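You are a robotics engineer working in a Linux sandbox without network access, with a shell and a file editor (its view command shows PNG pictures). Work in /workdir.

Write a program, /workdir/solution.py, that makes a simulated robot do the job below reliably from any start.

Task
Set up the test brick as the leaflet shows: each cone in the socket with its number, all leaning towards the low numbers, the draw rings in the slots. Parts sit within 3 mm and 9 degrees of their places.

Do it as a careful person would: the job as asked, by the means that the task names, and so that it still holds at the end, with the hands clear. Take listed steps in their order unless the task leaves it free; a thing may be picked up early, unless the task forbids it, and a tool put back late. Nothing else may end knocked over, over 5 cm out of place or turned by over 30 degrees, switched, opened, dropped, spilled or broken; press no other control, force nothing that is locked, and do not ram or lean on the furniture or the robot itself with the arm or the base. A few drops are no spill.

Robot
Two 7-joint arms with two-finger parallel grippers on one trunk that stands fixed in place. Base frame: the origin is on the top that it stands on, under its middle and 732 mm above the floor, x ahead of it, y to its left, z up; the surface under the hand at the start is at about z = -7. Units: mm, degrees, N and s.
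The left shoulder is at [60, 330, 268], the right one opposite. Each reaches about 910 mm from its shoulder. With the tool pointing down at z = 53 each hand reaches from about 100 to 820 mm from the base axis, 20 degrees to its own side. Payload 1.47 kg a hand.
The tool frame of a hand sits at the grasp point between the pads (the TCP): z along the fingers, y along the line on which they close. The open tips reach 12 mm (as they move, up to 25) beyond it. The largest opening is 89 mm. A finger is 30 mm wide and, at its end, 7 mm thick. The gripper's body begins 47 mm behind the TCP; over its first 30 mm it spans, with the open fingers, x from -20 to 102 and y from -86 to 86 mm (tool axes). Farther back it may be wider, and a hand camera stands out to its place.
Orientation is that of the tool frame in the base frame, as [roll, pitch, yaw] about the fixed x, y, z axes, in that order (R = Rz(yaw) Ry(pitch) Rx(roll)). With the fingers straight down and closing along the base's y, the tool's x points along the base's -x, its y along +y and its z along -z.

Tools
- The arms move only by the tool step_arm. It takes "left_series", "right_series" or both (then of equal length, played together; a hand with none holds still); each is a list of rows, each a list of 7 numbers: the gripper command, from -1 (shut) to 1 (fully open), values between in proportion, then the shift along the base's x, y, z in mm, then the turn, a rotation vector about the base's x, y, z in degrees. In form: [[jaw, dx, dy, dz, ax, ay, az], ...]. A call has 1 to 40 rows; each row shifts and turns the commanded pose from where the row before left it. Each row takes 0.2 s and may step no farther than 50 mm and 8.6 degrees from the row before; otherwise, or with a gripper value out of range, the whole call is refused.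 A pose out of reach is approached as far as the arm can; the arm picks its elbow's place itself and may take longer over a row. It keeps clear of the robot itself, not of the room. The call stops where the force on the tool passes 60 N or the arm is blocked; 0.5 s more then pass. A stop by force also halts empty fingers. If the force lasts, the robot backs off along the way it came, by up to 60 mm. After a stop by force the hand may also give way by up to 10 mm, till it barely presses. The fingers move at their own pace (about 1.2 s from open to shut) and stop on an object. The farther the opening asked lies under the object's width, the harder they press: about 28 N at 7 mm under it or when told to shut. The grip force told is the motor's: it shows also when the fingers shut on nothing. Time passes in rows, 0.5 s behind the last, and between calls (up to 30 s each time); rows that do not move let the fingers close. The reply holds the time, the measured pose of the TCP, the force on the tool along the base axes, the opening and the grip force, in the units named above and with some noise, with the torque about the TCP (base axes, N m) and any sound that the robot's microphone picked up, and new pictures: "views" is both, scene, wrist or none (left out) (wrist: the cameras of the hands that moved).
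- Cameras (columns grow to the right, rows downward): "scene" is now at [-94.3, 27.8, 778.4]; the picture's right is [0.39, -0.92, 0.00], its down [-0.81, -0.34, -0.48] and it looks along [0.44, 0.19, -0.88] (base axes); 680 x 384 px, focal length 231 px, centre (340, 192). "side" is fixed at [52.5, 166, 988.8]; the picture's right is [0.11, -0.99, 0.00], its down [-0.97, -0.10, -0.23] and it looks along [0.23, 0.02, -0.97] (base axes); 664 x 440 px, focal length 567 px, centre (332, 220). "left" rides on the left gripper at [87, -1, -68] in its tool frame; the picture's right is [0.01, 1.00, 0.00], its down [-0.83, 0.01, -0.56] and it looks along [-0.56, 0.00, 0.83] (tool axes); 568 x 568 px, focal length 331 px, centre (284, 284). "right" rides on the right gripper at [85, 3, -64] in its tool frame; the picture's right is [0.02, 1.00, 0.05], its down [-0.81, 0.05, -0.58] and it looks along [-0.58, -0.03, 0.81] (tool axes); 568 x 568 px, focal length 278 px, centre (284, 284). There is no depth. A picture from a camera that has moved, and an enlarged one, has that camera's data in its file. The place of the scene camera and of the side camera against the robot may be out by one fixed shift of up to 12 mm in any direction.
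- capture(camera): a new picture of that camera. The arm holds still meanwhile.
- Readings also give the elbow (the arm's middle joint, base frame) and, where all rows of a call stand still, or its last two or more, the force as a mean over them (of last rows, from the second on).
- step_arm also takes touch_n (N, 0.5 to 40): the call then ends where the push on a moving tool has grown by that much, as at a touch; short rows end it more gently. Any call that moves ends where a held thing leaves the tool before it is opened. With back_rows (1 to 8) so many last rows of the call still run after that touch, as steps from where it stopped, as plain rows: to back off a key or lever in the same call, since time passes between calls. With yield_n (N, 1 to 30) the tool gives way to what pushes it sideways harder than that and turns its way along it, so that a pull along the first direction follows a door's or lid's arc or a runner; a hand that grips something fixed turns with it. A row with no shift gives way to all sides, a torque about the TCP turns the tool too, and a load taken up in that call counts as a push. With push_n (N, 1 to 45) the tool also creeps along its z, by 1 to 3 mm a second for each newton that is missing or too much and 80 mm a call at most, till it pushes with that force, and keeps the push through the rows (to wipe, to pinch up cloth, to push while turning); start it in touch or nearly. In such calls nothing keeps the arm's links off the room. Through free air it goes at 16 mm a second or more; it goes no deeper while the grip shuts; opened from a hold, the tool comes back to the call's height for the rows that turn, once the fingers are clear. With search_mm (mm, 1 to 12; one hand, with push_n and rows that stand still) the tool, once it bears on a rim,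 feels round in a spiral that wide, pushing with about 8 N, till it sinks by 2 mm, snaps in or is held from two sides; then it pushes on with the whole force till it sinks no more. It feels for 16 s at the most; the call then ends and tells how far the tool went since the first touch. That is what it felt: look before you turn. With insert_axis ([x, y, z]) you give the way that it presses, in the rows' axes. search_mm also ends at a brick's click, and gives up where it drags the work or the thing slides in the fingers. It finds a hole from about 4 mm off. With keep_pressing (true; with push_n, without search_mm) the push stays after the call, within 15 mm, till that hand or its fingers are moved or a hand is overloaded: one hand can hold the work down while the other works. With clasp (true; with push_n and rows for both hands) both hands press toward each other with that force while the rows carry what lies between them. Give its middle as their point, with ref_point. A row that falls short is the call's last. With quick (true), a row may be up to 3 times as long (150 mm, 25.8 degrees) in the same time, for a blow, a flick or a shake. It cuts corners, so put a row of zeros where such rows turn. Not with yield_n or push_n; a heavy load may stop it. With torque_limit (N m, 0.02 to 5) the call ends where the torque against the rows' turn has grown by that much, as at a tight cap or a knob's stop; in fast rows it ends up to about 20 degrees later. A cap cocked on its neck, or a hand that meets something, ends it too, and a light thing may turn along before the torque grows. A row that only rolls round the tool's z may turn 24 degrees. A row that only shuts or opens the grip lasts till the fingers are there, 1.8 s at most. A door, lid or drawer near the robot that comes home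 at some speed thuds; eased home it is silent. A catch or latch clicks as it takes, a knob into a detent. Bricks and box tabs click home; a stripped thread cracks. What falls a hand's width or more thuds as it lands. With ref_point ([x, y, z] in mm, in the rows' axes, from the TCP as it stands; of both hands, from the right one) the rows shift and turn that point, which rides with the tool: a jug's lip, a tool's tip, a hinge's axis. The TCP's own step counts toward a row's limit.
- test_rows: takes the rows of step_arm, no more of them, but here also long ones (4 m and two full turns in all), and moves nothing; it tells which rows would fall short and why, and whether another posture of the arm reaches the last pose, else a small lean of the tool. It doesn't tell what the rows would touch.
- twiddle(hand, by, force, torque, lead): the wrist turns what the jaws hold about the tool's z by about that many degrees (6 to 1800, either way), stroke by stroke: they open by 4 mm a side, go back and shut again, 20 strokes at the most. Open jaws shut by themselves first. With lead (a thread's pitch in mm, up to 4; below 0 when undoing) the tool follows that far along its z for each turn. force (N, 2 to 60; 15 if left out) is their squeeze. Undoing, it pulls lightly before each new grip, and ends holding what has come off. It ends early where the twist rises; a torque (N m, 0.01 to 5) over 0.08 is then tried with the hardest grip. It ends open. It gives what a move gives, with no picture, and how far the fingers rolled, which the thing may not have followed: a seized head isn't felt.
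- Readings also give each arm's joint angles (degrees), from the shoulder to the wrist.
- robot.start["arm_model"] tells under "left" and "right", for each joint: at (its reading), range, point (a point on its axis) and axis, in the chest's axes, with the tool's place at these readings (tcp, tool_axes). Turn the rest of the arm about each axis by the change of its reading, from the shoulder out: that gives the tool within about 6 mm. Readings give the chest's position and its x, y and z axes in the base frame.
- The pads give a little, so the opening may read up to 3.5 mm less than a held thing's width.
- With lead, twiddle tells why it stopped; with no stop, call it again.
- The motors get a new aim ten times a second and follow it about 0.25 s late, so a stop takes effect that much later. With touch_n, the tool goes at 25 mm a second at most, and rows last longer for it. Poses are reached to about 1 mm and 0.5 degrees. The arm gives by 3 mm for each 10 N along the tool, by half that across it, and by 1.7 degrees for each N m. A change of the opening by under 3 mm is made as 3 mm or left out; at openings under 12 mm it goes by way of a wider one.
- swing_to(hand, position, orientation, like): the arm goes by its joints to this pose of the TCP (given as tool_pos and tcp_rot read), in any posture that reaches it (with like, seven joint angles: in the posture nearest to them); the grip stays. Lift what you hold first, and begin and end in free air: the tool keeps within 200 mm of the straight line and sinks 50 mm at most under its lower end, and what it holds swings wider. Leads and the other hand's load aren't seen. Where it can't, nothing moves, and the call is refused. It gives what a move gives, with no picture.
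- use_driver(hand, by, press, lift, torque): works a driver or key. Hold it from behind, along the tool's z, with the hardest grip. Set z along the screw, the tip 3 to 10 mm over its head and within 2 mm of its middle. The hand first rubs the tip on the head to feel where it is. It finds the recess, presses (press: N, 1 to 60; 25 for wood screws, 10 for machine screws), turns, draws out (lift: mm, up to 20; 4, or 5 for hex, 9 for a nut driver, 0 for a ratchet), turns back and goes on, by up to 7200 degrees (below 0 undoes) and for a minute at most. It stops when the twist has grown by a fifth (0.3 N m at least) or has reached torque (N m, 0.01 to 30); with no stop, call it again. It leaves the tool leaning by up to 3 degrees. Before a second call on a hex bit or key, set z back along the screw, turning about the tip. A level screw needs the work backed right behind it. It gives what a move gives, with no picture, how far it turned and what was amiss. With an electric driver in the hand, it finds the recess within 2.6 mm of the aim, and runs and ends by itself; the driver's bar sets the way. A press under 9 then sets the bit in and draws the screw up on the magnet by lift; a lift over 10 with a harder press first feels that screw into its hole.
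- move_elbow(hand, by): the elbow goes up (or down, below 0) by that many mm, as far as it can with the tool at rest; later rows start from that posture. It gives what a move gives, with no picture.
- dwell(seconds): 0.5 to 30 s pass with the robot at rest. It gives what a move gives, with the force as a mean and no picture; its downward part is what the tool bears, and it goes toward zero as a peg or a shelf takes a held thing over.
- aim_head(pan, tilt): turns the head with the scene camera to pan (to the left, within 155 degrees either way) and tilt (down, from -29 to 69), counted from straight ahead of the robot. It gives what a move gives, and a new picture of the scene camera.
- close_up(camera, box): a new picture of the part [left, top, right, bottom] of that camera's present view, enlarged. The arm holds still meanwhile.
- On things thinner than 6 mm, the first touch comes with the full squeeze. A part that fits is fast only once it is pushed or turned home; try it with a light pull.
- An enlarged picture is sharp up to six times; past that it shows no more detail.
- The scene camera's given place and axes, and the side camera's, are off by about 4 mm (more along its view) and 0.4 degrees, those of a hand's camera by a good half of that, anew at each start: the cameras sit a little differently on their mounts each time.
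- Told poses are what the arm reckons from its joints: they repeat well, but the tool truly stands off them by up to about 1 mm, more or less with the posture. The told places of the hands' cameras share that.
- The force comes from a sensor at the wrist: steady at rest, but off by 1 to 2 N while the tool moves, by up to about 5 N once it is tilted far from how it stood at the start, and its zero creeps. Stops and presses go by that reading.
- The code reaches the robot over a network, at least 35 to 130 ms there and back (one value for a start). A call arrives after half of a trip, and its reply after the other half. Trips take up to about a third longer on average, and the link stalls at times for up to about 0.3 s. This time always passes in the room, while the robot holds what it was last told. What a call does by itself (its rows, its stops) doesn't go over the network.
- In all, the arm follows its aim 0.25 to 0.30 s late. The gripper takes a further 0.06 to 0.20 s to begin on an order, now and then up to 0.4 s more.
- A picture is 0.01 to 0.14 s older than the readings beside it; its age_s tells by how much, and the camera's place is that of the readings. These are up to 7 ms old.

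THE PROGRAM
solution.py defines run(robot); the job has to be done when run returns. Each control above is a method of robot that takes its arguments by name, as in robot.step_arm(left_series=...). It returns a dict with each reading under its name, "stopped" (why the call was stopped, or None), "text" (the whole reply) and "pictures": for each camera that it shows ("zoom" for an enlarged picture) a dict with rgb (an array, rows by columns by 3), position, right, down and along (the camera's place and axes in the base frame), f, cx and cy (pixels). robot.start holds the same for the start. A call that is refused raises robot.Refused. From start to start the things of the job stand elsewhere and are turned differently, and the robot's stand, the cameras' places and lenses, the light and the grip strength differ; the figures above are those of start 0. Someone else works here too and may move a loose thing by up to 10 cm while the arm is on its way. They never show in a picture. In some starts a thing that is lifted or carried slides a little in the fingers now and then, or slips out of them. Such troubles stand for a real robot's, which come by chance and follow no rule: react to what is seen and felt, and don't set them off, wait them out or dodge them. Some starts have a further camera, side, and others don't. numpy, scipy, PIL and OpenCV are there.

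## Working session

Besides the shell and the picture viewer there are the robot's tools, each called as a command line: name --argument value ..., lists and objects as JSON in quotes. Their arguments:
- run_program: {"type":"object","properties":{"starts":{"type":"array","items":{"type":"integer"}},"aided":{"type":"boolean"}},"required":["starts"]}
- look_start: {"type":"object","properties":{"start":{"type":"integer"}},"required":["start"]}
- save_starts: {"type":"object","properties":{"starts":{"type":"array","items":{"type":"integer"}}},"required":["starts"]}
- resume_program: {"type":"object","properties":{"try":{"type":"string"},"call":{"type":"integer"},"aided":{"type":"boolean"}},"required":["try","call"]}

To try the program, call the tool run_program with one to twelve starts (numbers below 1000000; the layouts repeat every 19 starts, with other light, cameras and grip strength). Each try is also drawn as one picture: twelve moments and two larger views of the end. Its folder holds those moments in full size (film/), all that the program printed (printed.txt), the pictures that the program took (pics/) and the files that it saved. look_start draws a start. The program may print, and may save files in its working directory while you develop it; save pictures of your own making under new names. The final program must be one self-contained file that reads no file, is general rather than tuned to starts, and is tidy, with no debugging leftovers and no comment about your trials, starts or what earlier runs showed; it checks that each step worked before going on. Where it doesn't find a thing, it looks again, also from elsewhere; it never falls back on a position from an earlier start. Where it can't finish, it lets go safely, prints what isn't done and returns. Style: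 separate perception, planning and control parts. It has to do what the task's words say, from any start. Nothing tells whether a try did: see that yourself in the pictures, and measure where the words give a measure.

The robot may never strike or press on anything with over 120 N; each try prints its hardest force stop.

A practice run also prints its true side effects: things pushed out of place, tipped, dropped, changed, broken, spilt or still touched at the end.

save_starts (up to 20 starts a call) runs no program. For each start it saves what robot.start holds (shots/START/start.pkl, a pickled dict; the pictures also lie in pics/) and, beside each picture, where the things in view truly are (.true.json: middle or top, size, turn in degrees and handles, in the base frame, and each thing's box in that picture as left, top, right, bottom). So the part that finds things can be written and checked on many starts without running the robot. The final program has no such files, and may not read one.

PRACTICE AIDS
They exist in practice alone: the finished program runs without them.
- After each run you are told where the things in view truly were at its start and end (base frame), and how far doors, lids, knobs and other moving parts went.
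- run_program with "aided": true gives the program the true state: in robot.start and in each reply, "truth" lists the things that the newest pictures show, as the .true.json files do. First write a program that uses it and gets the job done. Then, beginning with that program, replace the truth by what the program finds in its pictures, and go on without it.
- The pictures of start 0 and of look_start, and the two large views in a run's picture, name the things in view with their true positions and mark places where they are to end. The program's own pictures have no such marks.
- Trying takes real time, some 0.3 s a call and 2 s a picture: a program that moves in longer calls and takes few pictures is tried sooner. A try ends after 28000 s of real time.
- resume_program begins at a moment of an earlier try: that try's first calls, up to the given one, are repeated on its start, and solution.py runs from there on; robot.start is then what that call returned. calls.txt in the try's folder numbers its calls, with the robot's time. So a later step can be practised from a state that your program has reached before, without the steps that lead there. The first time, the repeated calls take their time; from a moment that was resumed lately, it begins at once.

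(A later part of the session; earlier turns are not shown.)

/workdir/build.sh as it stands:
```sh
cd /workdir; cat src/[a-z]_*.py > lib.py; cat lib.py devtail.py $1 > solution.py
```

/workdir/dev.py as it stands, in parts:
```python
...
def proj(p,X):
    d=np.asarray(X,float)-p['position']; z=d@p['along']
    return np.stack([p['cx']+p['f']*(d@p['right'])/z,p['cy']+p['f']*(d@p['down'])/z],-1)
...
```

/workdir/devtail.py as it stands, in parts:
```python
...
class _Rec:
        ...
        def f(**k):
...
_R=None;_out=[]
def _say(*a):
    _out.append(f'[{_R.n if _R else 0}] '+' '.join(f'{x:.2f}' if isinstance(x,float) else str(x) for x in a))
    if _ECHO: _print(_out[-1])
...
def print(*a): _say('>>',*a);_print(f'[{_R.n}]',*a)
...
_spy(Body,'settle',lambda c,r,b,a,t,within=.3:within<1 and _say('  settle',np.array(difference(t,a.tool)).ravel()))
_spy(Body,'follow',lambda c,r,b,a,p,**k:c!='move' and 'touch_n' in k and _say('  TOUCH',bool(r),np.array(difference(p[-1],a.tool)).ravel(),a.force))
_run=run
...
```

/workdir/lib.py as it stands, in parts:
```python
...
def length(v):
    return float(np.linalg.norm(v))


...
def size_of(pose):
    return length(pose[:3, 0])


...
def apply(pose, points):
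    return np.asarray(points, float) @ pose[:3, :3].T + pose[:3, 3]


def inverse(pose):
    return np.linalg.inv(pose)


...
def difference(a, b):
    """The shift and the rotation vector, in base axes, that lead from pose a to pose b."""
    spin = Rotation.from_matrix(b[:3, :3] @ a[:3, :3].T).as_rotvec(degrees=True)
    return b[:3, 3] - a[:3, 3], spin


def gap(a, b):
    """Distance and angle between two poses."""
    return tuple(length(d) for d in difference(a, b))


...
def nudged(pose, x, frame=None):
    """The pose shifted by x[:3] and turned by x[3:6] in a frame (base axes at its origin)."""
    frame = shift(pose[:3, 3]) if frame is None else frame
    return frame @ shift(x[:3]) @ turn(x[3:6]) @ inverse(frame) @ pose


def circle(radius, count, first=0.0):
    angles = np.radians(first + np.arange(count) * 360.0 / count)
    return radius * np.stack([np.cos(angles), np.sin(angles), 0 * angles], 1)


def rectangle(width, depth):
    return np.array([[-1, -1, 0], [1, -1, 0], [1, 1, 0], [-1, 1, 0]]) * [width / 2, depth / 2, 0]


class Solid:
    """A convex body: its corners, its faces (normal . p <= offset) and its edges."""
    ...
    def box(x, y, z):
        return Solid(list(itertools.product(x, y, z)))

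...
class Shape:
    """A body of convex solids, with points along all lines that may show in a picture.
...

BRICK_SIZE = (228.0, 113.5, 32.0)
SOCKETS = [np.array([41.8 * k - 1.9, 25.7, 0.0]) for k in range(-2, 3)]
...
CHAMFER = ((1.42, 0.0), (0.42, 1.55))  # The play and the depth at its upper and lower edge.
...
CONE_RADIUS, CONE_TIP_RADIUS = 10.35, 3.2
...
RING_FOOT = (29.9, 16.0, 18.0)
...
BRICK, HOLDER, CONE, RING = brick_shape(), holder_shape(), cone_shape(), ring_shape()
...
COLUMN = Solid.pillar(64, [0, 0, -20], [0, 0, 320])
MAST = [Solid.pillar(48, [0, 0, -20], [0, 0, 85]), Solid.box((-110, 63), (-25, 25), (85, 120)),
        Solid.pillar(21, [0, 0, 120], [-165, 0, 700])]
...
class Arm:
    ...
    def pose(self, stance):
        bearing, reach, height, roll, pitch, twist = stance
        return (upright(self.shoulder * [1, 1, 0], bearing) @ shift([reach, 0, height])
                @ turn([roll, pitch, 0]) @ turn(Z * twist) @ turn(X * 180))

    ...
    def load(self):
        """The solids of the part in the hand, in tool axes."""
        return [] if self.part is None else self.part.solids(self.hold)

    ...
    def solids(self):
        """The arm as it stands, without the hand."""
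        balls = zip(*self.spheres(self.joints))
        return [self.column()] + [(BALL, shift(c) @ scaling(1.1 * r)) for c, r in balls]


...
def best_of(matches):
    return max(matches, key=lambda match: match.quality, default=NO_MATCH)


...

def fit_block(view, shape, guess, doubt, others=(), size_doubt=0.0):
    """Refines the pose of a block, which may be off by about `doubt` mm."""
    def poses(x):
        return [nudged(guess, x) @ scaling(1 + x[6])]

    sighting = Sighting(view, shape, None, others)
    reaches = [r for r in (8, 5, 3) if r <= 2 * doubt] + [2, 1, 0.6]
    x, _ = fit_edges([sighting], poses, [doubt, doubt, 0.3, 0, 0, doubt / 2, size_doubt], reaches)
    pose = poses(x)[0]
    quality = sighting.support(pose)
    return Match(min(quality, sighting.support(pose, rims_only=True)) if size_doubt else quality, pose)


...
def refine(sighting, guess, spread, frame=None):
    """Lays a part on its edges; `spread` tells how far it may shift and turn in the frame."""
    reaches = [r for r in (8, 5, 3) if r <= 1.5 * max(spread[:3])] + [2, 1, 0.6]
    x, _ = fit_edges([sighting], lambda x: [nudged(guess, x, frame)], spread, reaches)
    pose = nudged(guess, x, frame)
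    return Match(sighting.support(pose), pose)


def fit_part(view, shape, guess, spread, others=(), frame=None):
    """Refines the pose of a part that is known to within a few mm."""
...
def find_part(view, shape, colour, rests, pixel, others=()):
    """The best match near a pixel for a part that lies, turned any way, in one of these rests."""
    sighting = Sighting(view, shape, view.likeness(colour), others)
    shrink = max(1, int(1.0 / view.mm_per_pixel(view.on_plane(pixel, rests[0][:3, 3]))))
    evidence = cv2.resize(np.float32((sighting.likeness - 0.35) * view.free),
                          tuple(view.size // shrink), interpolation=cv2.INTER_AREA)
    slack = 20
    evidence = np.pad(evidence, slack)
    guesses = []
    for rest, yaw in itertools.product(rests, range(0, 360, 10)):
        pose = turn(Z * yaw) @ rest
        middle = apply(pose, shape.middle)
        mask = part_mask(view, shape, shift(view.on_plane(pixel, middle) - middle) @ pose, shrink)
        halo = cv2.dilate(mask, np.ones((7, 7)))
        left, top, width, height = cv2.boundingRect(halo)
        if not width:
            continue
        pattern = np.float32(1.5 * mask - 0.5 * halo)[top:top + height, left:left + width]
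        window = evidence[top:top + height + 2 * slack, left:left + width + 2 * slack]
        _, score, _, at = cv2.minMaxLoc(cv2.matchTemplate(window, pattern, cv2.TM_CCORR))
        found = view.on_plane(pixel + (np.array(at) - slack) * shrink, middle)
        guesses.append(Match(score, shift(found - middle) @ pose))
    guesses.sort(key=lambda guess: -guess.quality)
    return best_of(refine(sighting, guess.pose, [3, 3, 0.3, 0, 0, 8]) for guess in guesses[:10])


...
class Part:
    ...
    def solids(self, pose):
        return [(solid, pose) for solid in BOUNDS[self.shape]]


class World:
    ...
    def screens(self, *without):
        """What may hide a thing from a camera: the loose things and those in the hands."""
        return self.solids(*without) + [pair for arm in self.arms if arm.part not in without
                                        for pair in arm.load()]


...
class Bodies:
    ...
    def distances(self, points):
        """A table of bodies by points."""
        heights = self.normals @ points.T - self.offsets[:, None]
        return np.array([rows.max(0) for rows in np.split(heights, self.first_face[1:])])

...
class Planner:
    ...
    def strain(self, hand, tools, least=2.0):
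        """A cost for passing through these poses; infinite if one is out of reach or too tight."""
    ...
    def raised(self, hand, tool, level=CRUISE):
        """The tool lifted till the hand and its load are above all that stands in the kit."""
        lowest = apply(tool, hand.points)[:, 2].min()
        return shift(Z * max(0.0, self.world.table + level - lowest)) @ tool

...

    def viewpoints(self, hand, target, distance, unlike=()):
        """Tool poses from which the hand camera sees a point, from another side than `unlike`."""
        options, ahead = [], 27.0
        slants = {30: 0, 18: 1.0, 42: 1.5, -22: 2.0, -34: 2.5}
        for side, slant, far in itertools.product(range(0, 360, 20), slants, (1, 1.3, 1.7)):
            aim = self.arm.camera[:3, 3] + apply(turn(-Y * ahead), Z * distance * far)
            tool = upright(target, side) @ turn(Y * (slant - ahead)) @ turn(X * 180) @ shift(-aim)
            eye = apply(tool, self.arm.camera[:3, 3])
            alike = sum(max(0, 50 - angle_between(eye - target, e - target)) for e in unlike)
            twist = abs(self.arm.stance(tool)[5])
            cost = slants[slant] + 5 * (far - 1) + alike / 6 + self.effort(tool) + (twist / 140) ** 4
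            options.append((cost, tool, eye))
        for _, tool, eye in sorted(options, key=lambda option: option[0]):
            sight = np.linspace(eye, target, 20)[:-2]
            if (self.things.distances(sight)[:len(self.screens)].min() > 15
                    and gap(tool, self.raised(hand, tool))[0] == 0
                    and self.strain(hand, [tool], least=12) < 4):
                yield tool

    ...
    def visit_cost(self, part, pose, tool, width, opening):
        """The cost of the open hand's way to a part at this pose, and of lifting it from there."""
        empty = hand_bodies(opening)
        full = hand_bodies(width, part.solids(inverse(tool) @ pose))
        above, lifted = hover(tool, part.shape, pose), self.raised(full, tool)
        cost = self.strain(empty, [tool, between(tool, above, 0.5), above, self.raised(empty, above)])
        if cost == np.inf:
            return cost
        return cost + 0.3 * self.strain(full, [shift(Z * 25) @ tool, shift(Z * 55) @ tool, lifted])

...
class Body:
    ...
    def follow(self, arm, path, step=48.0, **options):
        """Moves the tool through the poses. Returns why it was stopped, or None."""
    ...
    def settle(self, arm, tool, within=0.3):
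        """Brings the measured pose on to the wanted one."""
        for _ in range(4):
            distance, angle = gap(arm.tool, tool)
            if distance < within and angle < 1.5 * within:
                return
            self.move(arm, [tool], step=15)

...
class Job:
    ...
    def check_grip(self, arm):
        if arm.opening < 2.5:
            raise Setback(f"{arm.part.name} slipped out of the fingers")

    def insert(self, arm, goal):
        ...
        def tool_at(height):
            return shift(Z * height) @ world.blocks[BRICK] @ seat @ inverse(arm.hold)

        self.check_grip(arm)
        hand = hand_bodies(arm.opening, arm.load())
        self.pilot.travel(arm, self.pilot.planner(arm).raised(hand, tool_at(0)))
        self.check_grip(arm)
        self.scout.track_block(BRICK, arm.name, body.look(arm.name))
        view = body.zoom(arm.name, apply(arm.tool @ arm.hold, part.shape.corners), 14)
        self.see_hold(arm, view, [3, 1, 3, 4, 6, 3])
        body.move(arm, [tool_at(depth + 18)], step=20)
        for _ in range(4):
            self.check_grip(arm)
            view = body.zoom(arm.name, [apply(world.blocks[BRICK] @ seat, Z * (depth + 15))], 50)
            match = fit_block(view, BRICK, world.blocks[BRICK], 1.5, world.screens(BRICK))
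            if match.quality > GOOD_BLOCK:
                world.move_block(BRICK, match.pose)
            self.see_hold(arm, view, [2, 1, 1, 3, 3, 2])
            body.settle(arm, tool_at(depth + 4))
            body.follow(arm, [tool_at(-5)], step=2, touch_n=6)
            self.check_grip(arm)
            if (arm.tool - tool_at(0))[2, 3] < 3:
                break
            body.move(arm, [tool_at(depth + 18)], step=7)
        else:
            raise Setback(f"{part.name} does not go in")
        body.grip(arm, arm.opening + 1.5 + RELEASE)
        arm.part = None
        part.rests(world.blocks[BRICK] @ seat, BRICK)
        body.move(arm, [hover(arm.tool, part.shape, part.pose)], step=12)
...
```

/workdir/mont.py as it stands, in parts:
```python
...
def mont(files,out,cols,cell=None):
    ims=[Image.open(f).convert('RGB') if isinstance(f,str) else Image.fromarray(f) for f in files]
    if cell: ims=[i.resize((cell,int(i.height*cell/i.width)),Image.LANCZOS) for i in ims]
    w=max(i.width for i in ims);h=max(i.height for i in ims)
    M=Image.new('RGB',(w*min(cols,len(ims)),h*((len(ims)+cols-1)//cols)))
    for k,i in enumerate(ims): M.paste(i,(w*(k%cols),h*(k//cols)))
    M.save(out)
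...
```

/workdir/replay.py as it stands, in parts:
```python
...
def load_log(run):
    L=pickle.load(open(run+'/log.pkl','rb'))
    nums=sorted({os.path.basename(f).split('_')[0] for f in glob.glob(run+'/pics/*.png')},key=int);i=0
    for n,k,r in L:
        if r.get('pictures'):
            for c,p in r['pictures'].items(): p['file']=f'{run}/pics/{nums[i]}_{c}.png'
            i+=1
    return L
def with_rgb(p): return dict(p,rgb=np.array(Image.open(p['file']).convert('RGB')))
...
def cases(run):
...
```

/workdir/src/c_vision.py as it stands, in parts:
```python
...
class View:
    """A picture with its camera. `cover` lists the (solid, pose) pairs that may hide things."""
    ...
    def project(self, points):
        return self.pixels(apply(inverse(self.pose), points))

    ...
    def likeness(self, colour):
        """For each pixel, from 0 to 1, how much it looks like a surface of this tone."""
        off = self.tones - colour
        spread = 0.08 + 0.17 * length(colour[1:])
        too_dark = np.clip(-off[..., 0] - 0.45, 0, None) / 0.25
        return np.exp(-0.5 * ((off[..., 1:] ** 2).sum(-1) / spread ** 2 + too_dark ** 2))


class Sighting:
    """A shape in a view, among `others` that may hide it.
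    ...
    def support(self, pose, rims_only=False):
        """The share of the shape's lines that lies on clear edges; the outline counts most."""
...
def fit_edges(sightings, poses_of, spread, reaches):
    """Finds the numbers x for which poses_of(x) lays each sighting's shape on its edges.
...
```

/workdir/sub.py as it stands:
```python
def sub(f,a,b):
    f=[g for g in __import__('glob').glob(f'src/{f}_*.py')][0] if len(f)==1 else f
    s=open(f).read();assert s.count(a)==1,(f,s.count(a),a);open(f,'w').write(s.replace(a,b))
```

```bash
cd /workdir; export OMP_NUM_THREADS=1; (python replay.py runs/009_start[456] & python replay.py runs/009_start[789]; wait) >/dev/null; python show.py 009_4:125 009_5:196 009_6:232 009_7:210 009_8:36 009_8:180 009_8:152:fit_part; grep -h "TOUCH" runs/009_start[5-7]/trace.txt | awk '{printf "%s ", $0}' | sed 's/  */ /g' | grep -o 'True \[[^]]*\]' | tr -d '[]' | awk '{printf "%s ",$4}'; sed -n '/^\[19[0-9]\]/,/^\[215/p' runs/009_start5/trace.txt | cut -c1-130 | head -24
```

```text
5.4 4.8 5. 5.1 5.2 12.3 12. 4.8 4.8 4.7 4.9 5.4 5. 4.8 4.9 5.4 12. 12.2 4.9 5.1 5.6 5.2 6.1 5.6 5.6 5.6 5.6 5.8 [193]   track_block fit_block brick 0.81 [264.4 229.3  11.6] yaw -106.7 tilt 0.0 ERR [-0.6  0.3  0.6] -0.7 t0
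[194]   see_hold fit_part ring 0.96 [215.9 175.9 137.1] yaw 74.4 tilt 0.5 ERR [-0.1  0.9  0.1] 0.4 t0
[194]   hold [-0.2 -1.3 -0.1  0.1 -0.5 -1.1] 14.00
[196]   insert fit_block brick 0.59 [264.4 229.   11.4] yaw -106.6 tilt 0.0 ERR [-0.6  0.   0.4] -0.6 t0
[196]   see_hold fit_part ring 0.99 [215.9 175.2  70.8] yaw 72.9 tilt 0.3 ERR [-0.1  0.2 -0.2] -0.1 t0
[196]   hold [-0.1  0.4  0.1 -0.2 -0.1  0.8] 14.00
[198]   settle [ 0.  -0.  -0.2  0.2  0.1  0. ]
[199]   TOUCH True [ 0.4 -0.5 12.3  0.2  0.1  0. ] [-0.2  0.3 -0.3]
[201]   insert fit_block brick 0.63 [265.1 228.3  11.4] yaw -106.6 tilt 0.0 ERR [0.1 0.3 0.4] -0.6 t0
[201]   see_hold fit_part ring 0.99 [215.7 174.9  70.5] yaw 73.3 tilt 0.2 ERR [-0.3 -0.1 -0.5] 0.3 t1
[201]   hold [ 0.2 -0.3  0.2 -0.   0.1  0.1] 14.00
[205]   settle [ 0.4 -0.4  0.8 -0.4 -0.1 -0.1]
[206]   TOUCH True [ 0.2 -0.4 12.  -0.3 -0.2 -0.2] [ 0.   0.5 -0.3]
[208]   insert fit_block brick 0.64 [265.3 227.4  11.3] yaw -106.6 tilt 0.0 ERR [0.3 0.4 0.3] -0.6 t0
[208]   see_hold fit_part ring 0.98 [216.4 174.2  71. ] yaw 73.5 tilt 0.6 ERR [0.4 0.2 0. ] -0.5 t0
[208]   hold [-0.5  0.1  0.2 -0.1 -0.1  0.3] 14.00
[212]   settle [-0.7  0.2 -0.4  0.1 -0.   0. ]
[213]   TOUCH True [ 0.3 -0.3  4.8  0.1 -0.   0. ] [0.1 0.3 0.4]
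[214]   grip 25.50 25.60 [0.  0.2 0. ]
[216]   confirm fit_part ring 0.98 [216.8 172.6  42.9] yaw 73.6 tilt 0.6 ERR [-0.2  0.6 -0.1] -0.4 t0
[220]   blobs [[290, 251]]
[221]   blobs [[291, 272]]
[221]   spot_part find_part ring 0.94 [ 201.9 -106.1   22.6] yaw 11.4 tilt 0.0 ERR [-0.1  0.9  0.6] -0.6 t0
[221] CHOOSE ring 2 left 3.01 0.00 14.29 [-72.  458.5  51.    0.   -0.   83.4] [-28.1 198.7  71.4   0.   -0.  101.5]
```

View /workdir/v/a.png

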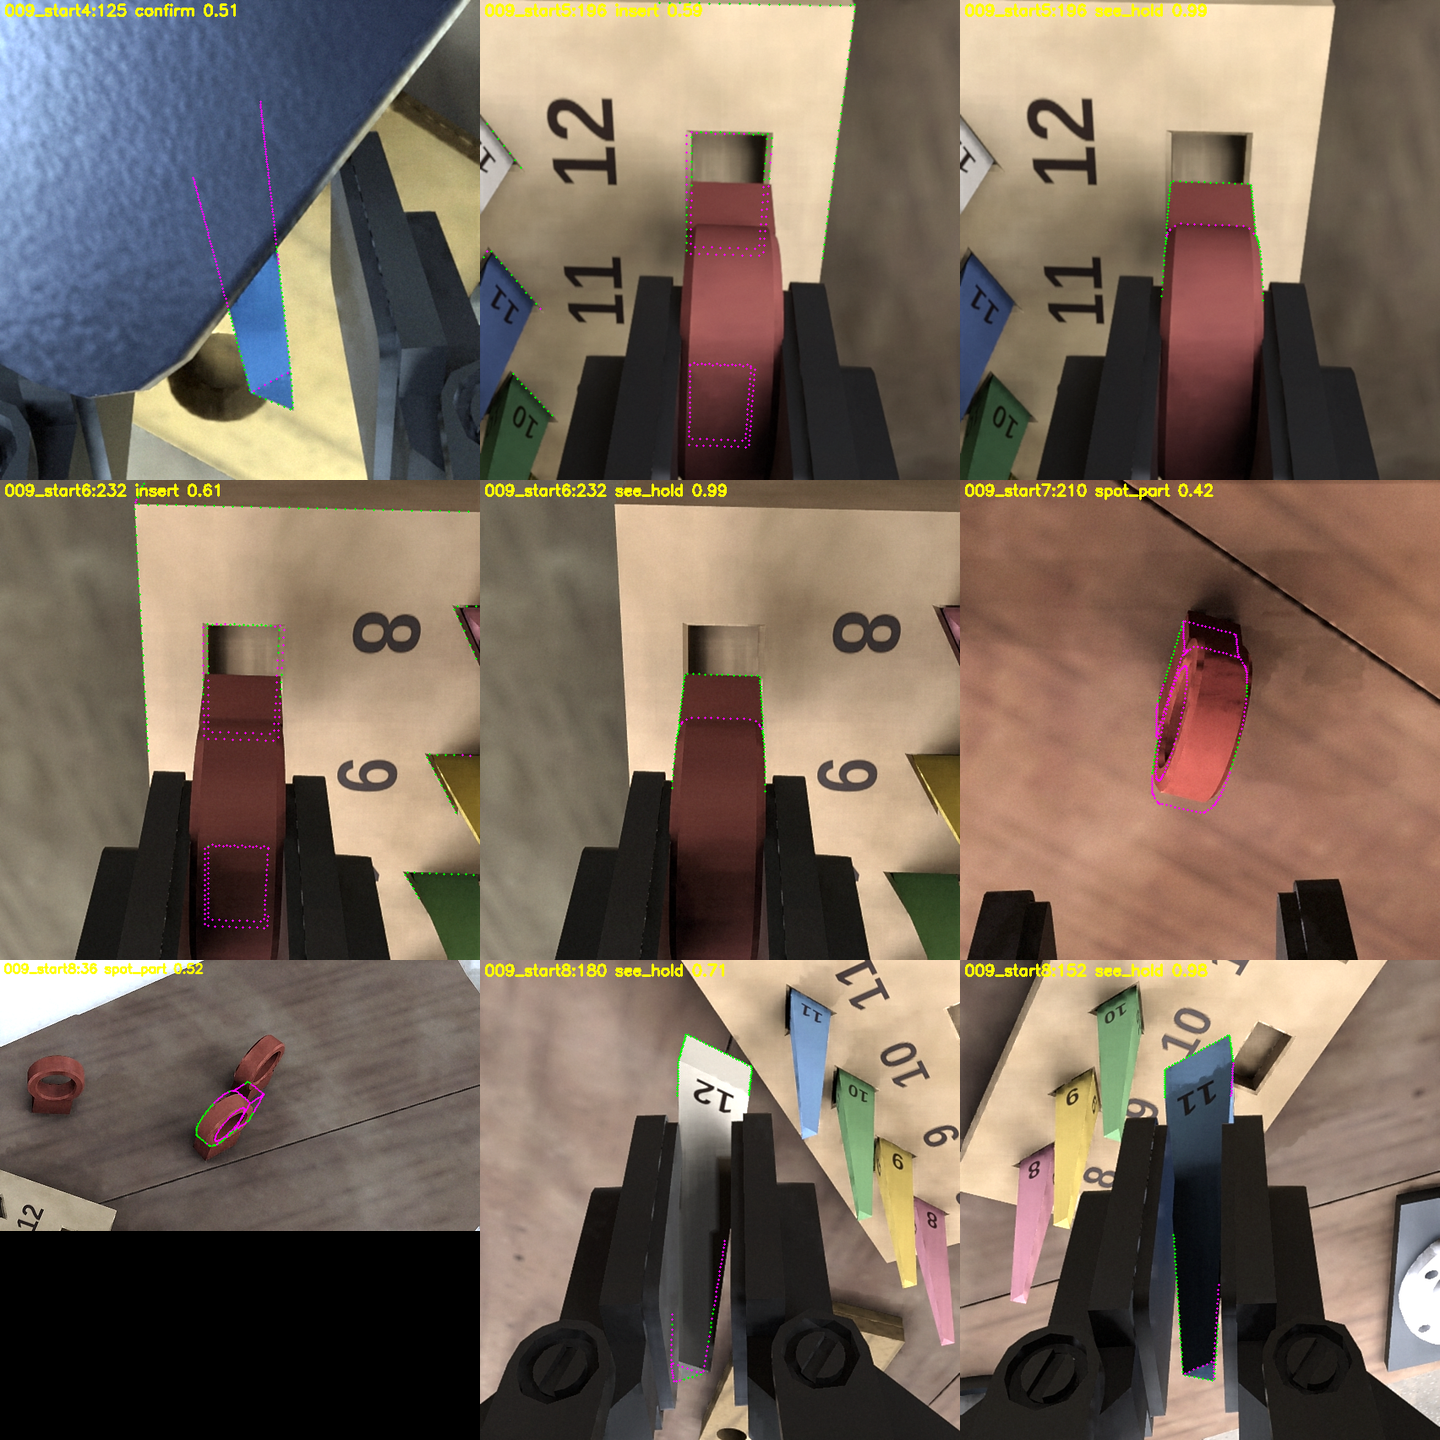

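```bash
cd /workdir; python - <<'E'
from sub import sub
sub('e',"""        return self.solids(*without) + [pair for arm in self.arms if arm.part not in without
                                        for pair in arm.load()]""","""        return self.solids(*without) + [(solid, arm.tool @ pose) for arm in self.arms
                                        if arm.part not in without for solid, pose in arm.load()]""")
E
sh build.sh
cat > t18.py <<'E'
from dev import *;import lib,replay,sys;from lib import *
def ov(p,solids):
    v=View(replay.with_rgb(p));im=np.ascontiguousarray(np.uint8(np.clip(v.rgb*1.2,0,255)))
    for s in solids:
        for a,b,_,_ in s.edges:
            P=np.linspace(a,b,30);P=P[apply(inverse(v.pose),P)[:,2]>5]
            if len(P): cv2.polylines(im,[np.clip(v.project(P),-9999,9999).astype(np.int32)],False,(255,0,0),1)
    return im
ims=[]
for run in('runs/009_start4','runs/009_start9','runs/009_start8'):
    L=replay.load_log(run);c=[]
    for i,(n,k,r) in enumerate(L):
        for cam,p in (r.get('pictures') or {}).items():
            u=proj(p,[30,0,100])
            if cam in('left','right') and np.all(np.abs(u-[284,200])<[250,190]) and (np.array([30,0,100])-p['position'])@p['along']>0: c.append((length(np.array(p['position'])-[30,0,100]),i,p))
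    c.sort(key=lambda x:x[0]);print([(round(d),i) for d,i,p in c])
    ims+=[ov(p,MAST) for d,i,p in (c[::2][:3] if '4' in run else c[:1])]
    if '4' in run: ims.append(ov(L[125][2]['pictures']['zoom'],MAST));print(L[125][2]['pictures']['zoom']['position'])
mont(ims,'v/a.png',3,520)
E
python t18.py
cat > t17.py <<'E'
from dev import *;import lib,replay,sys;from lib import *
def mk(p):
    px,ox,oy,qx,qy,w,h=p
    rims=[]
    for e,d in CHAMFER:
        rims+=[(circle(CONE_RADIUS+2*e,3)+[px*k+ox,oy,-d],Z) for k in range(-2,3)]+[(rectangle(RING_FOOT[0]+2*e,RING_FOOT[1]+2*e)+[qx*k,qy,-d],Z) for k in(-1,0,1)]
    return Shape([Solid.box((-114,114),(-w/2,w/2),(-h,0))],rims,2.5)
for run in sorted(glob.glob('runs/00[789]*')):
  D=[]
  for c in replay.cases(run):
        if c['fn']=='measure_block':
            a=replay.dec(c['args'],lib);D+=[(v,c['result'][1],a[3]) for v in a[0]]
  def ev(p):
    sh=mk(p);out=[]
    for v,P,o in D:
        s=Sighting(v,sh,None,o);f=lambda x:[nudged(P,x)]
        x,_=fit_edges([s],f,[1,1,.5,0,0,.5],[.8]);q=f(x)[0];out.append(s.support(q))
    return -np.mean(out)
  p=np.array([41.8,-1.9,25.7,69.6,-32.9,113.5,32]);b=ev(p)
  for st in (.4,.2,.1):
    for i in range(7):
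        for sg in (1,-1):
            q=p.copy();q[i]+=sg*st;e=ev(q)
            if e<b: b,p=e,q;break
  print(run,round(size_of(D[0][1]),3),p,round(b,2))
E
python t17.py
```

```text
[(169, 23), (201, 140), (201, 129)]
[ 58.5  14.7 148.3]
[(158, 179)]
[(311, 33)]
runs/007_start2 1.006 [ 41.8  -2.   25.8  69.7 -32.9 113.6  31.7] -0.9
runs/008_start0 0.997 [ 41.8  -1.9  25.7  69.6 -32.9 113.5  31.8] -0.89
runs/008_start1 0.957 [ 41.8  -1.8  25.6  69.6 -33.  113.9  31.6] -0.86
runs/008_start3 1.0 [ 41.8  -2.   25.8  69.8 -33.  113.7  31.5] -0.82
runs/009_start4 0.962 [ 41.8  -1.8  25.6  69.7 -32.9 113.7  31.5] -0.85
runs/009_start5 0.946 [ 41.8  -1.7  25.7  69.7 -32.9 113.5  31.6] -0.79
runs/009_start6 0.938 [ 41.8  -1.8  25.5  69.6 -33.  113.5  31.9] -0.89
runs/009_start7 0.968 [ 41.8  -1.9  25.7  69.6 -33.  113.5  31.5] -0.87
runs/009_start8 0.93 [ 41.8  -2.   25.8  69.7 -32.9 113.6  31.9] -0.88
runs/009_start9 1.006 [ 41.8  -2.1  25.8  69.6 -32.8 113.6  31.8] -0.87
```

View /workdir/v/a.png

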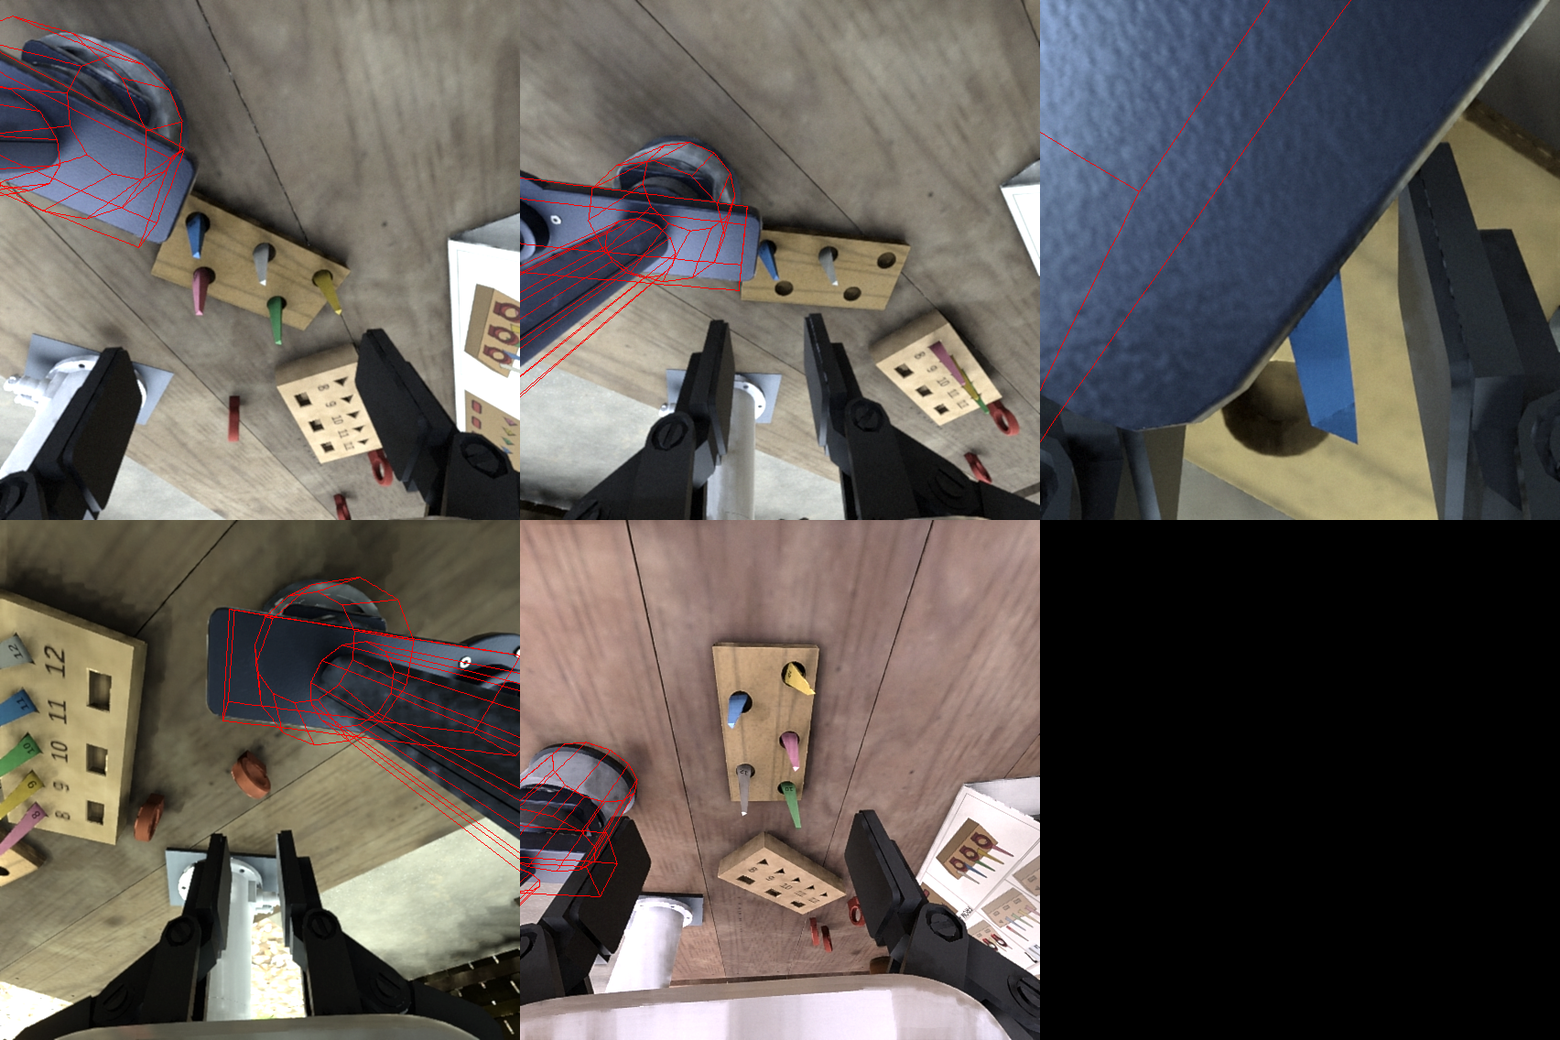

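```bash
cd /workdir; python - <<'E'
from sub import sub
sub('b',"Solid.box((-110, 63), (-25, 25), (85, 120))","Solid.box((-110, 71), (-26, 26), (90, 121))")
sub('b',"(228.0, 113.5, 32.0)","(228.0, 113.6, 31.7)")
sub('f',"""        return cost + 0.3 * self.strain(full""","""        blind = not all(self.sees(place, pose[:3, 3]) for place in (tool, above))
        return cost + 8 * blind + 0.3 * self.strain(full""")
sub('f',"""    def viewpoints(self""","""    def sees(self, tool, target, margin=8):
        sight = np.linspace(apply(tool, self.arm.camera[:3, 3]), target, 30)[:-3]
        return self.things.distances(sight)[:len(self.screens)].min() > margin

    def viewpoints(self""")
sub('f',"""            options.append((cost, tool, eye))
        for _, tool, eye in sorted(options, key=lambda option: option[0]):
            sight = np.linspace(eye, target, 20)[:-2]
            if (self.things.distances(sight)[:len(self.screens)].min() > 15
                    and gap(tool, self.raised(hand, tool))[0] == 0
""","""            options.append((cost, tool))
        for _, tool in sorted(options, key=lambda option: option[0]):
            if (self.sees(tool, target, margin=15) and gap(tool, self.raised(hand, tool))[0] == 0
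""")
sub('c',"""        spread = 0.08 + 0.17 * length(colour[1:])
""","""        spread = 0.05 + 0.2 * length(np.median(off[::8, ::8, 1:], (0, 1)))
""")
sub('d',"others=(), size_doubt=0.0):","others=(), size_doubt=0.0, height_doubt=0.0):")
sub('d',"[doubt, doubt, 0.3, 0, 0, doubt / 2, size_doubt], reaches)","[doubt, doubt, height_doubt, 0, 0, doubt / 2, size_doubt], reaches)")
sub('d',"""    return best_of(refine(sighting, guess.pose, [3, 3, 0.3, 0, 0, 8]) for guess in guesses[:10])""","""    spread = [3, 3, 0.3, 0, 0, 8]
    match = best_of(refine(sighting, guess.pose, spread) for guess in guesses[:10])
    return best_of([match, fit_part(view, shape, match.pose, spread, others)]) if match.quality > 0.3 else match""")
sub('h',"1.5, world.screens(BRICK))","1.5, world.screens(BRICK), height_doubt=1.0)")
sub('h',"""            body.settle(arm, tool_at(depth + 4))
            body.follow(arm, [tool_at(-5)], step=2, touch_n=6)
            self.check_grip(arm)
""","""            body.settle(arm, tool_at(depth + 5), within=1)
            body.follow(arm, [tool_at(depth + 3), tool_at(-5)], step=2, touch_n=6)
            self.check_grip(arm)
            if (arm.tool - tool_at(0))[2, 3] > 3:
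                body.follow(arm, [arm.tool] * 3, push_n=8, search_mm=3, insert_axis=[0, 0, -1])
                self.check_grip(arm)
""")
sub('h',"[3, 1, 3, 4, 6, 3]","[3, 2, 3, 4, 6, 3]")
sub('devtail.py',"c!='move' and 'touch_n' in k and _say('  TOUCH',bool(r),np.array(difference(p[-1],a.tool)).ravel(),a.force))","c!='move' and ('touch_n' in k or 'push_n' in k) and _say('  TOUCH',bool(r),np.array(difference(p[-1],a.tool)).ravel(),a.force,'push_n' in k and (r or [x for x in _R.log[-1][2]['text'].split('\\n') if not x.startswith(('left','right','chest','head','t:'))]) or ''))")
E
sh build.sh; python ev.py fit_part,find_part '009_start[78]' '' .8
```

```text
runs/009_start7 35 spot_part draw ring 0.79 [ 1.77  2.23 -1.06  0.33]
runs/009_start8 36 spot_part draw ring 0.52 [  0.46 -12.51  -5.77   9.93]
runs/009_start8 38 spot_part draw ring 0.52 [  0.5  -12.56  -5.77   9.83]
runs/009_start8 39 spot_part draw ring 0.53 [  0.5  -12.57  -5.77   9.82]
runs/009_start8 180 see_hold firing cone 0.71 [ 0.6  -0.19  0.75  0.37]
spot_part draw ring 16 [0.52 0.52 0.91 0.95 0.95]
confirm firing cone 30 [0.96 0.97 0.99 1.   1.  ]
see_hold firing cone 20 [0.71 0.97 0.99 1.   1.  ]
confirm draw ring 18 [0.93 0.97 0.98 0.99 0.99]
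see_hold draw ring 12 [0.95 0.95 0.99 0.99 1.  ]
```

run_program --starts '[105,106,107,108,109,110]' --aided true

```text
start 105: the program ran to its end; ended at 210 s after 170 calls; force stops 0; side effects: none; picture: runs/010_start105/film.png
truly, at the start (base frame, mm): firing cone middle [177.0, -2.0, 40.0], turned -63.0 degrees; firing cone middle [231.0, 110.0, 40.0], turned -71.0 degrees; firing cone middle [229.0, -30.0, 40.0], turned -179.0 degrees; firing cone middle [176.0, 86.0, 40.0], turned -161.0 degrees; firing cone middle [225.0, 43.0, 40.0], turned 114.0 degrees; draw ring middle [175.0, -227.0, 23.0], turned 73.0 degrees; draw ring middle [378.0, -398.0, 23.0], turned -102.0 degrees; draw ring middle [512.0, -368.0, 23.0], turned -109.0 degrees; leaflet middle [582.0, -119.0, 126.0], turned -95.0 degrees; cone holder middle [203.0, 41.0, 4.0], turned -91.0 degrees; test brick middle [274.0, -277.0, 11.0], turned -100.0 degrees; brush jar middle [638.0, -759.0, 60.0], turned -178.0 degrees
truly, at the end (base frame, mm): firing cone middle [317.0, -197.0, 54.0], turned -101.0 degrees; firing cone middle [309.0, -238.0, 54.0], turned -101.0 degrees; firing cone middle [301.0, -279.0, 54.0], turned -100.0 degrees; firing cone middle [294.0, -320.0, 54.0], turned -100.0 degrees; firing cone middle [225.0, 43.0, 40.0], turned 114.0 degrees; draw ring middle [175.0, -227.0, 23.0], turned 73.0 degrees; draw ring middle [378.0, -398.0, 23.0], turned -102.0 degrees; draw ring middle [512.0, -368.0, 23.0], turned -109.0 degrees; cone holder middle [203.0, 41.0, 4.0], turned -91.0 degrees; test brick middle [276.0, -277.0, 11.0], turned -100.0 degrees; leaflet middle [582.0, -119.0, 126.0], turned -95.0 degrees
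[151] cone 12 is not where it was
[160] cone 12 is not where it was
[169] cone 12 is not where it was
[170] Not done: gave up
cpu 26

start 106: the program ran to its end; ended at 299 s after 255 calls; force stops 0; side effects: none; picture: runs/010_start106/film.png
truly, at the start (base frame, mm): firing cone middle [347.0, 505.0, 34.0], turned 97.0 degrees; firing cone middle [339.0, 385.0, 34.0], turned -99.0 degrees; firing cone middle [309.0, 460.0, 34.0], turned -64.0 degrees; firing cone middle [369.0, 440.0, 34.0], turned 152.0 degrees; firing cone middle [392.0, 378.0, 34.0], turned 153.0 degrees; draw ring middle [194.0, 107.0, 18.0], turned -26.0 degrees; draw ring middle [467.0, 81.0, 18.0], turned 50.0 degrees; draw ring middle [436.0, 157.0, 18.0], turned -169.0 degrees; cone holder middle [347.0, 431.0, 0.0], turned -69.0 degrees; test brick middle [318.0, 172.0, 6.0], turned -94.0 degrees; leaflet middle [648.0, 241.0, 135.0], turned -88.0 degrees
truly, at the end (base frame, mm): firing cone middle [349.0, 249.0, 47.0], turned -97.0 degrees; firing cone middle [346.0, 209.0, 47.0], turned -95.0 degrees; firing cone middle [343.0, 170.0, 47.0], turned -95.0 degrees; firing cone middle [339.0, 131.0, 47.0], turned -95.0 degrees; firing cone middle [336.0, 91.0, 47.0], turned -95.0 degrees; draw ring middle [282.0, 107.0, 38.0], turned -95.0 degrees; draw ring middle [288.0, 173.0, 38.0], turned 86.0 degrees; draw ring middle [293.0, 239.0, 38.0], turned -95.0 degrees; brush jar middle [595.0, -333.0, 61.0], turned -132.0 degrees
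cpu 29

start 107: the program ran to its end; ended at 269 s after 247 calls; force stops 0; side effects: none; picture: runs/010_start107/film.png
truly, at the start (base frame, mm): firing cone middle [189.0, 123.0, 37.0], turned 168.0 degrees; firing cone middle [169.0, 67.0, 37.0], turned -94.0 degrees; firing cone middle [282.0, 18.0, 37.0], turned -145.0 degrees; firing cone middle [227.0, 3.0, 37.0], turned 51.0 degrees; firing cone middle [235.0, 69.0, 37.0], turned 20.0 degrees; draw ring middle [429.0, -375.0, 20.0], turned 60.0 degrees; draw ring middle [513.0, -119.0, 20.0], turned 84.0 degrees; draw ring middle [601.0, -331.0, 20.0], turned 110.0 degrees; test brick middle [350.0, -224.0, 8.0], turned -81.0 degrees; leaflet middle [589.0, 56.0, 119.0], turned -41.0 degrees; cone holder middle [217.0, 52.0, 1.0], turned -49.0 degrees
truly, at the end (base frame, mm): firing cone middle [368.0, -138.0, 51.0], turned -82.0 degrees; firing cone middle [374.0, -179.0, 51.0], turned -82.0 degrees; firing cone middle [380.0, -220.0, 51.0], turned -82.0 degrees; firing cone middle [385.0, -259.0, 51.0], turned -82.0 degrees; firing cone middle [391.0, -300.0, 51.0], turned -82.0 degrees; draw ring middle [322.0, -229.0, 41.0], turned 98.0 degrees; draw ring middle [313.0, -161.0, 41.0], turned 98.0 degrees; draw ring middle [333.0, -297.0, 41.0], turned 98.0 degrees; leaflet middle [589.0, 56.0, 119.0], turned -41.0 degrees
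cpu 27

start 108: the program ran to its end; ended at 303 s after 248 calls; force stops 0; side effects: none; picture: runs/010_start108/film.png
truly, at the start (base frame, mm): firing cone middle [248.0, 46.0, 44.0], turned -97.0 degrees; firing cone middle [392.0, 60.0, 44.0], turned -60.0 degrees; firing cone middle [280.0, -6.0, 44.0], turned -144.0 degrees; firing cone middle [367.0, 6.0, 44.0], turned 152.0 degrees; firing cone middle [321.0, 54.0, 44.0], turned 26.0 degrees; draw ring middle [913.0, -162.0, 26.0], turned 74.0 degrees; draw ring middle [541.0, 66.0, 26.0], turned -160.0 degrees; draw ring middle [812.0, -157.0, 26.0], turned -118.0 degrees; test brick middle [611.0, -128.0, 14.0], turned 37.0 degrees; cone holder middle [323.0, 28.0, 7.0], turned 6.0 degrees; leaflet middle [685.0, 204.0, 136.0], turned -15.0 degrees
truly, at the end (base frame, mm): firing cone middle [528.0, -159.0, 58.0], turned 39.0 degrees; firing cone middle [562.0, -133.0, 58.0], turned 37.0 degrees; firing cone middle [595.0, -108.0, 58.0], turned 37.0 degrees; firing cone middle [628.0, -82.0, 58.0], turned 37.0 degrees; firing cone middle [658.0, -60.0, 58.0], turned 37.0 degrees; draw ring middle [633.0, -154.0, 49.0], turned -143.0 degrees; draw ring middle [688.0, -111.0, 49.0], turned -142.0 degrees; draw ring middle [576.0, -197.0, 49.0], turned 37.0 degrees; leaflet middle [685.0, 204.0, 136.0], turned -15.0 degrees
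cpu 28

start 109: the program ran to its end; ended at 290 s after 240 calls; force stops 0; side effects: none; picture: runs/010_start109/film.png
truly, at the start (base frame, mm): firing cone middle [385.0, 356.0, 36.0], turned -81.0 degrees; firing cone middle [362.0, 411.0, 36.0], turned -65.0 degrees; firing cone middle [413.0, 477.0, 36.0], turned 174.0 degrees; firing cone middle [430.0, 413.0, 36.0], turned -149.0 degrees; firing cone middle [474.0, 467.0, 36.0], turned 85.0 degrees; draw ring middle [52.0, 142.0, 19.0], turned 69.0 degrees; draw ring middle [87.0, -100.0, 19.0], turned 11.0 degrees; draw ring middle [174.0, 239.0, 19.0], turned -31.0 degrees; leaflet middle [459.0, -59.0, 119.0], turned -127.0 degrees; test brick middle [275.0, 116.0, 7.0], turned -162.0 degrees; cone holder middle [409.0, 427.0, 1.0], turned -129.0 degrees
truly, at the end (base frame, mm): firing cone middle [362.0, 118.0, 49.0], turned -162.0 degrees; firing cone middle [323.0, 105.0, 49.0], turned -162.0 degrees; firing cone middle [284.0, 93.0, 49.0], turned -161.0 degrees; firing cone middle [246.0, 80.0, 49.0], turned -161.0 degrees; firing cone middle [208.0, 66.0, 49.0], turned -161.0 degrees; draw ring middle [201.0, 125.0, 40.0], turned 19.0 degrees; draw ring middle [265.0, 146.0, 40.0], turned 19.0 degrees; draw ring middle [329.0, 167.0, 40.0], turned 18.0 degrees; leaflet middle [459.0, -59.0, 119.0], turned -127.0 degrees; brush jar middle [177.0, -464.0, 59.0], turned 139.0 degrees
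cpu 27

start 110: the program ran to its end; ended at 320 s after 267 calls; force stops 0; side effects: none; picture: runs/010_start110/film.png
truly, at the start (base frame, mm): firing cone middle [118.0, -5.0, 37.0], turned -99.0 degrees; firing cone middle [203.0, -92.0, 37.0], turned -110.0 degrees; firing cone middle [181.0, -30.0, 37.0], turned -138.0 degrees; firing cone middle [123.0, -62.0, 37.0], turned 85.0 degrees; firing cone middle [246.0, -54.0, 37.0], turned -134.0 degrees; draw ring middle [307.0, -306.0, 20.0], turned 77.0 degrees; draw ring middle [466.0, -85.0, 20.0], turned -38.0 degrees; draw ring middle [688.0, -264.0, 20.0], turned -176.0 degrees; leaflet middle [637.0, 12.0, 116.0], turned -23.0 degrees; test brick middle [414.0, -185.0, 8.0], turned -36.0 degrees
truly, at the end (base frame, mm): firing cone middle [369.0, -116.0, 50.0], turned -36.0 degrees; firing cone middle [402.0, -141.0, 50.0], turned -36.0 degrees; firing cone middle [434.0, -165.0, 50.0], turned -34.0 degrees; firing cone middle [468.0, -189.0, 50.0], turned -36.0 degrees; firing cone middle [501.0, -214.0, 50.0], turned -36.0 degrees; draw ring middle [347.0, -172.0, 41.0], turned 143.0 degrees; draw ring middle [402.0, -212.0, 41.0], turned -36.0 degrees; draw ring middle [457.0, -253.0, 41.0], turned 144.0 degrees
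cpu 28
```

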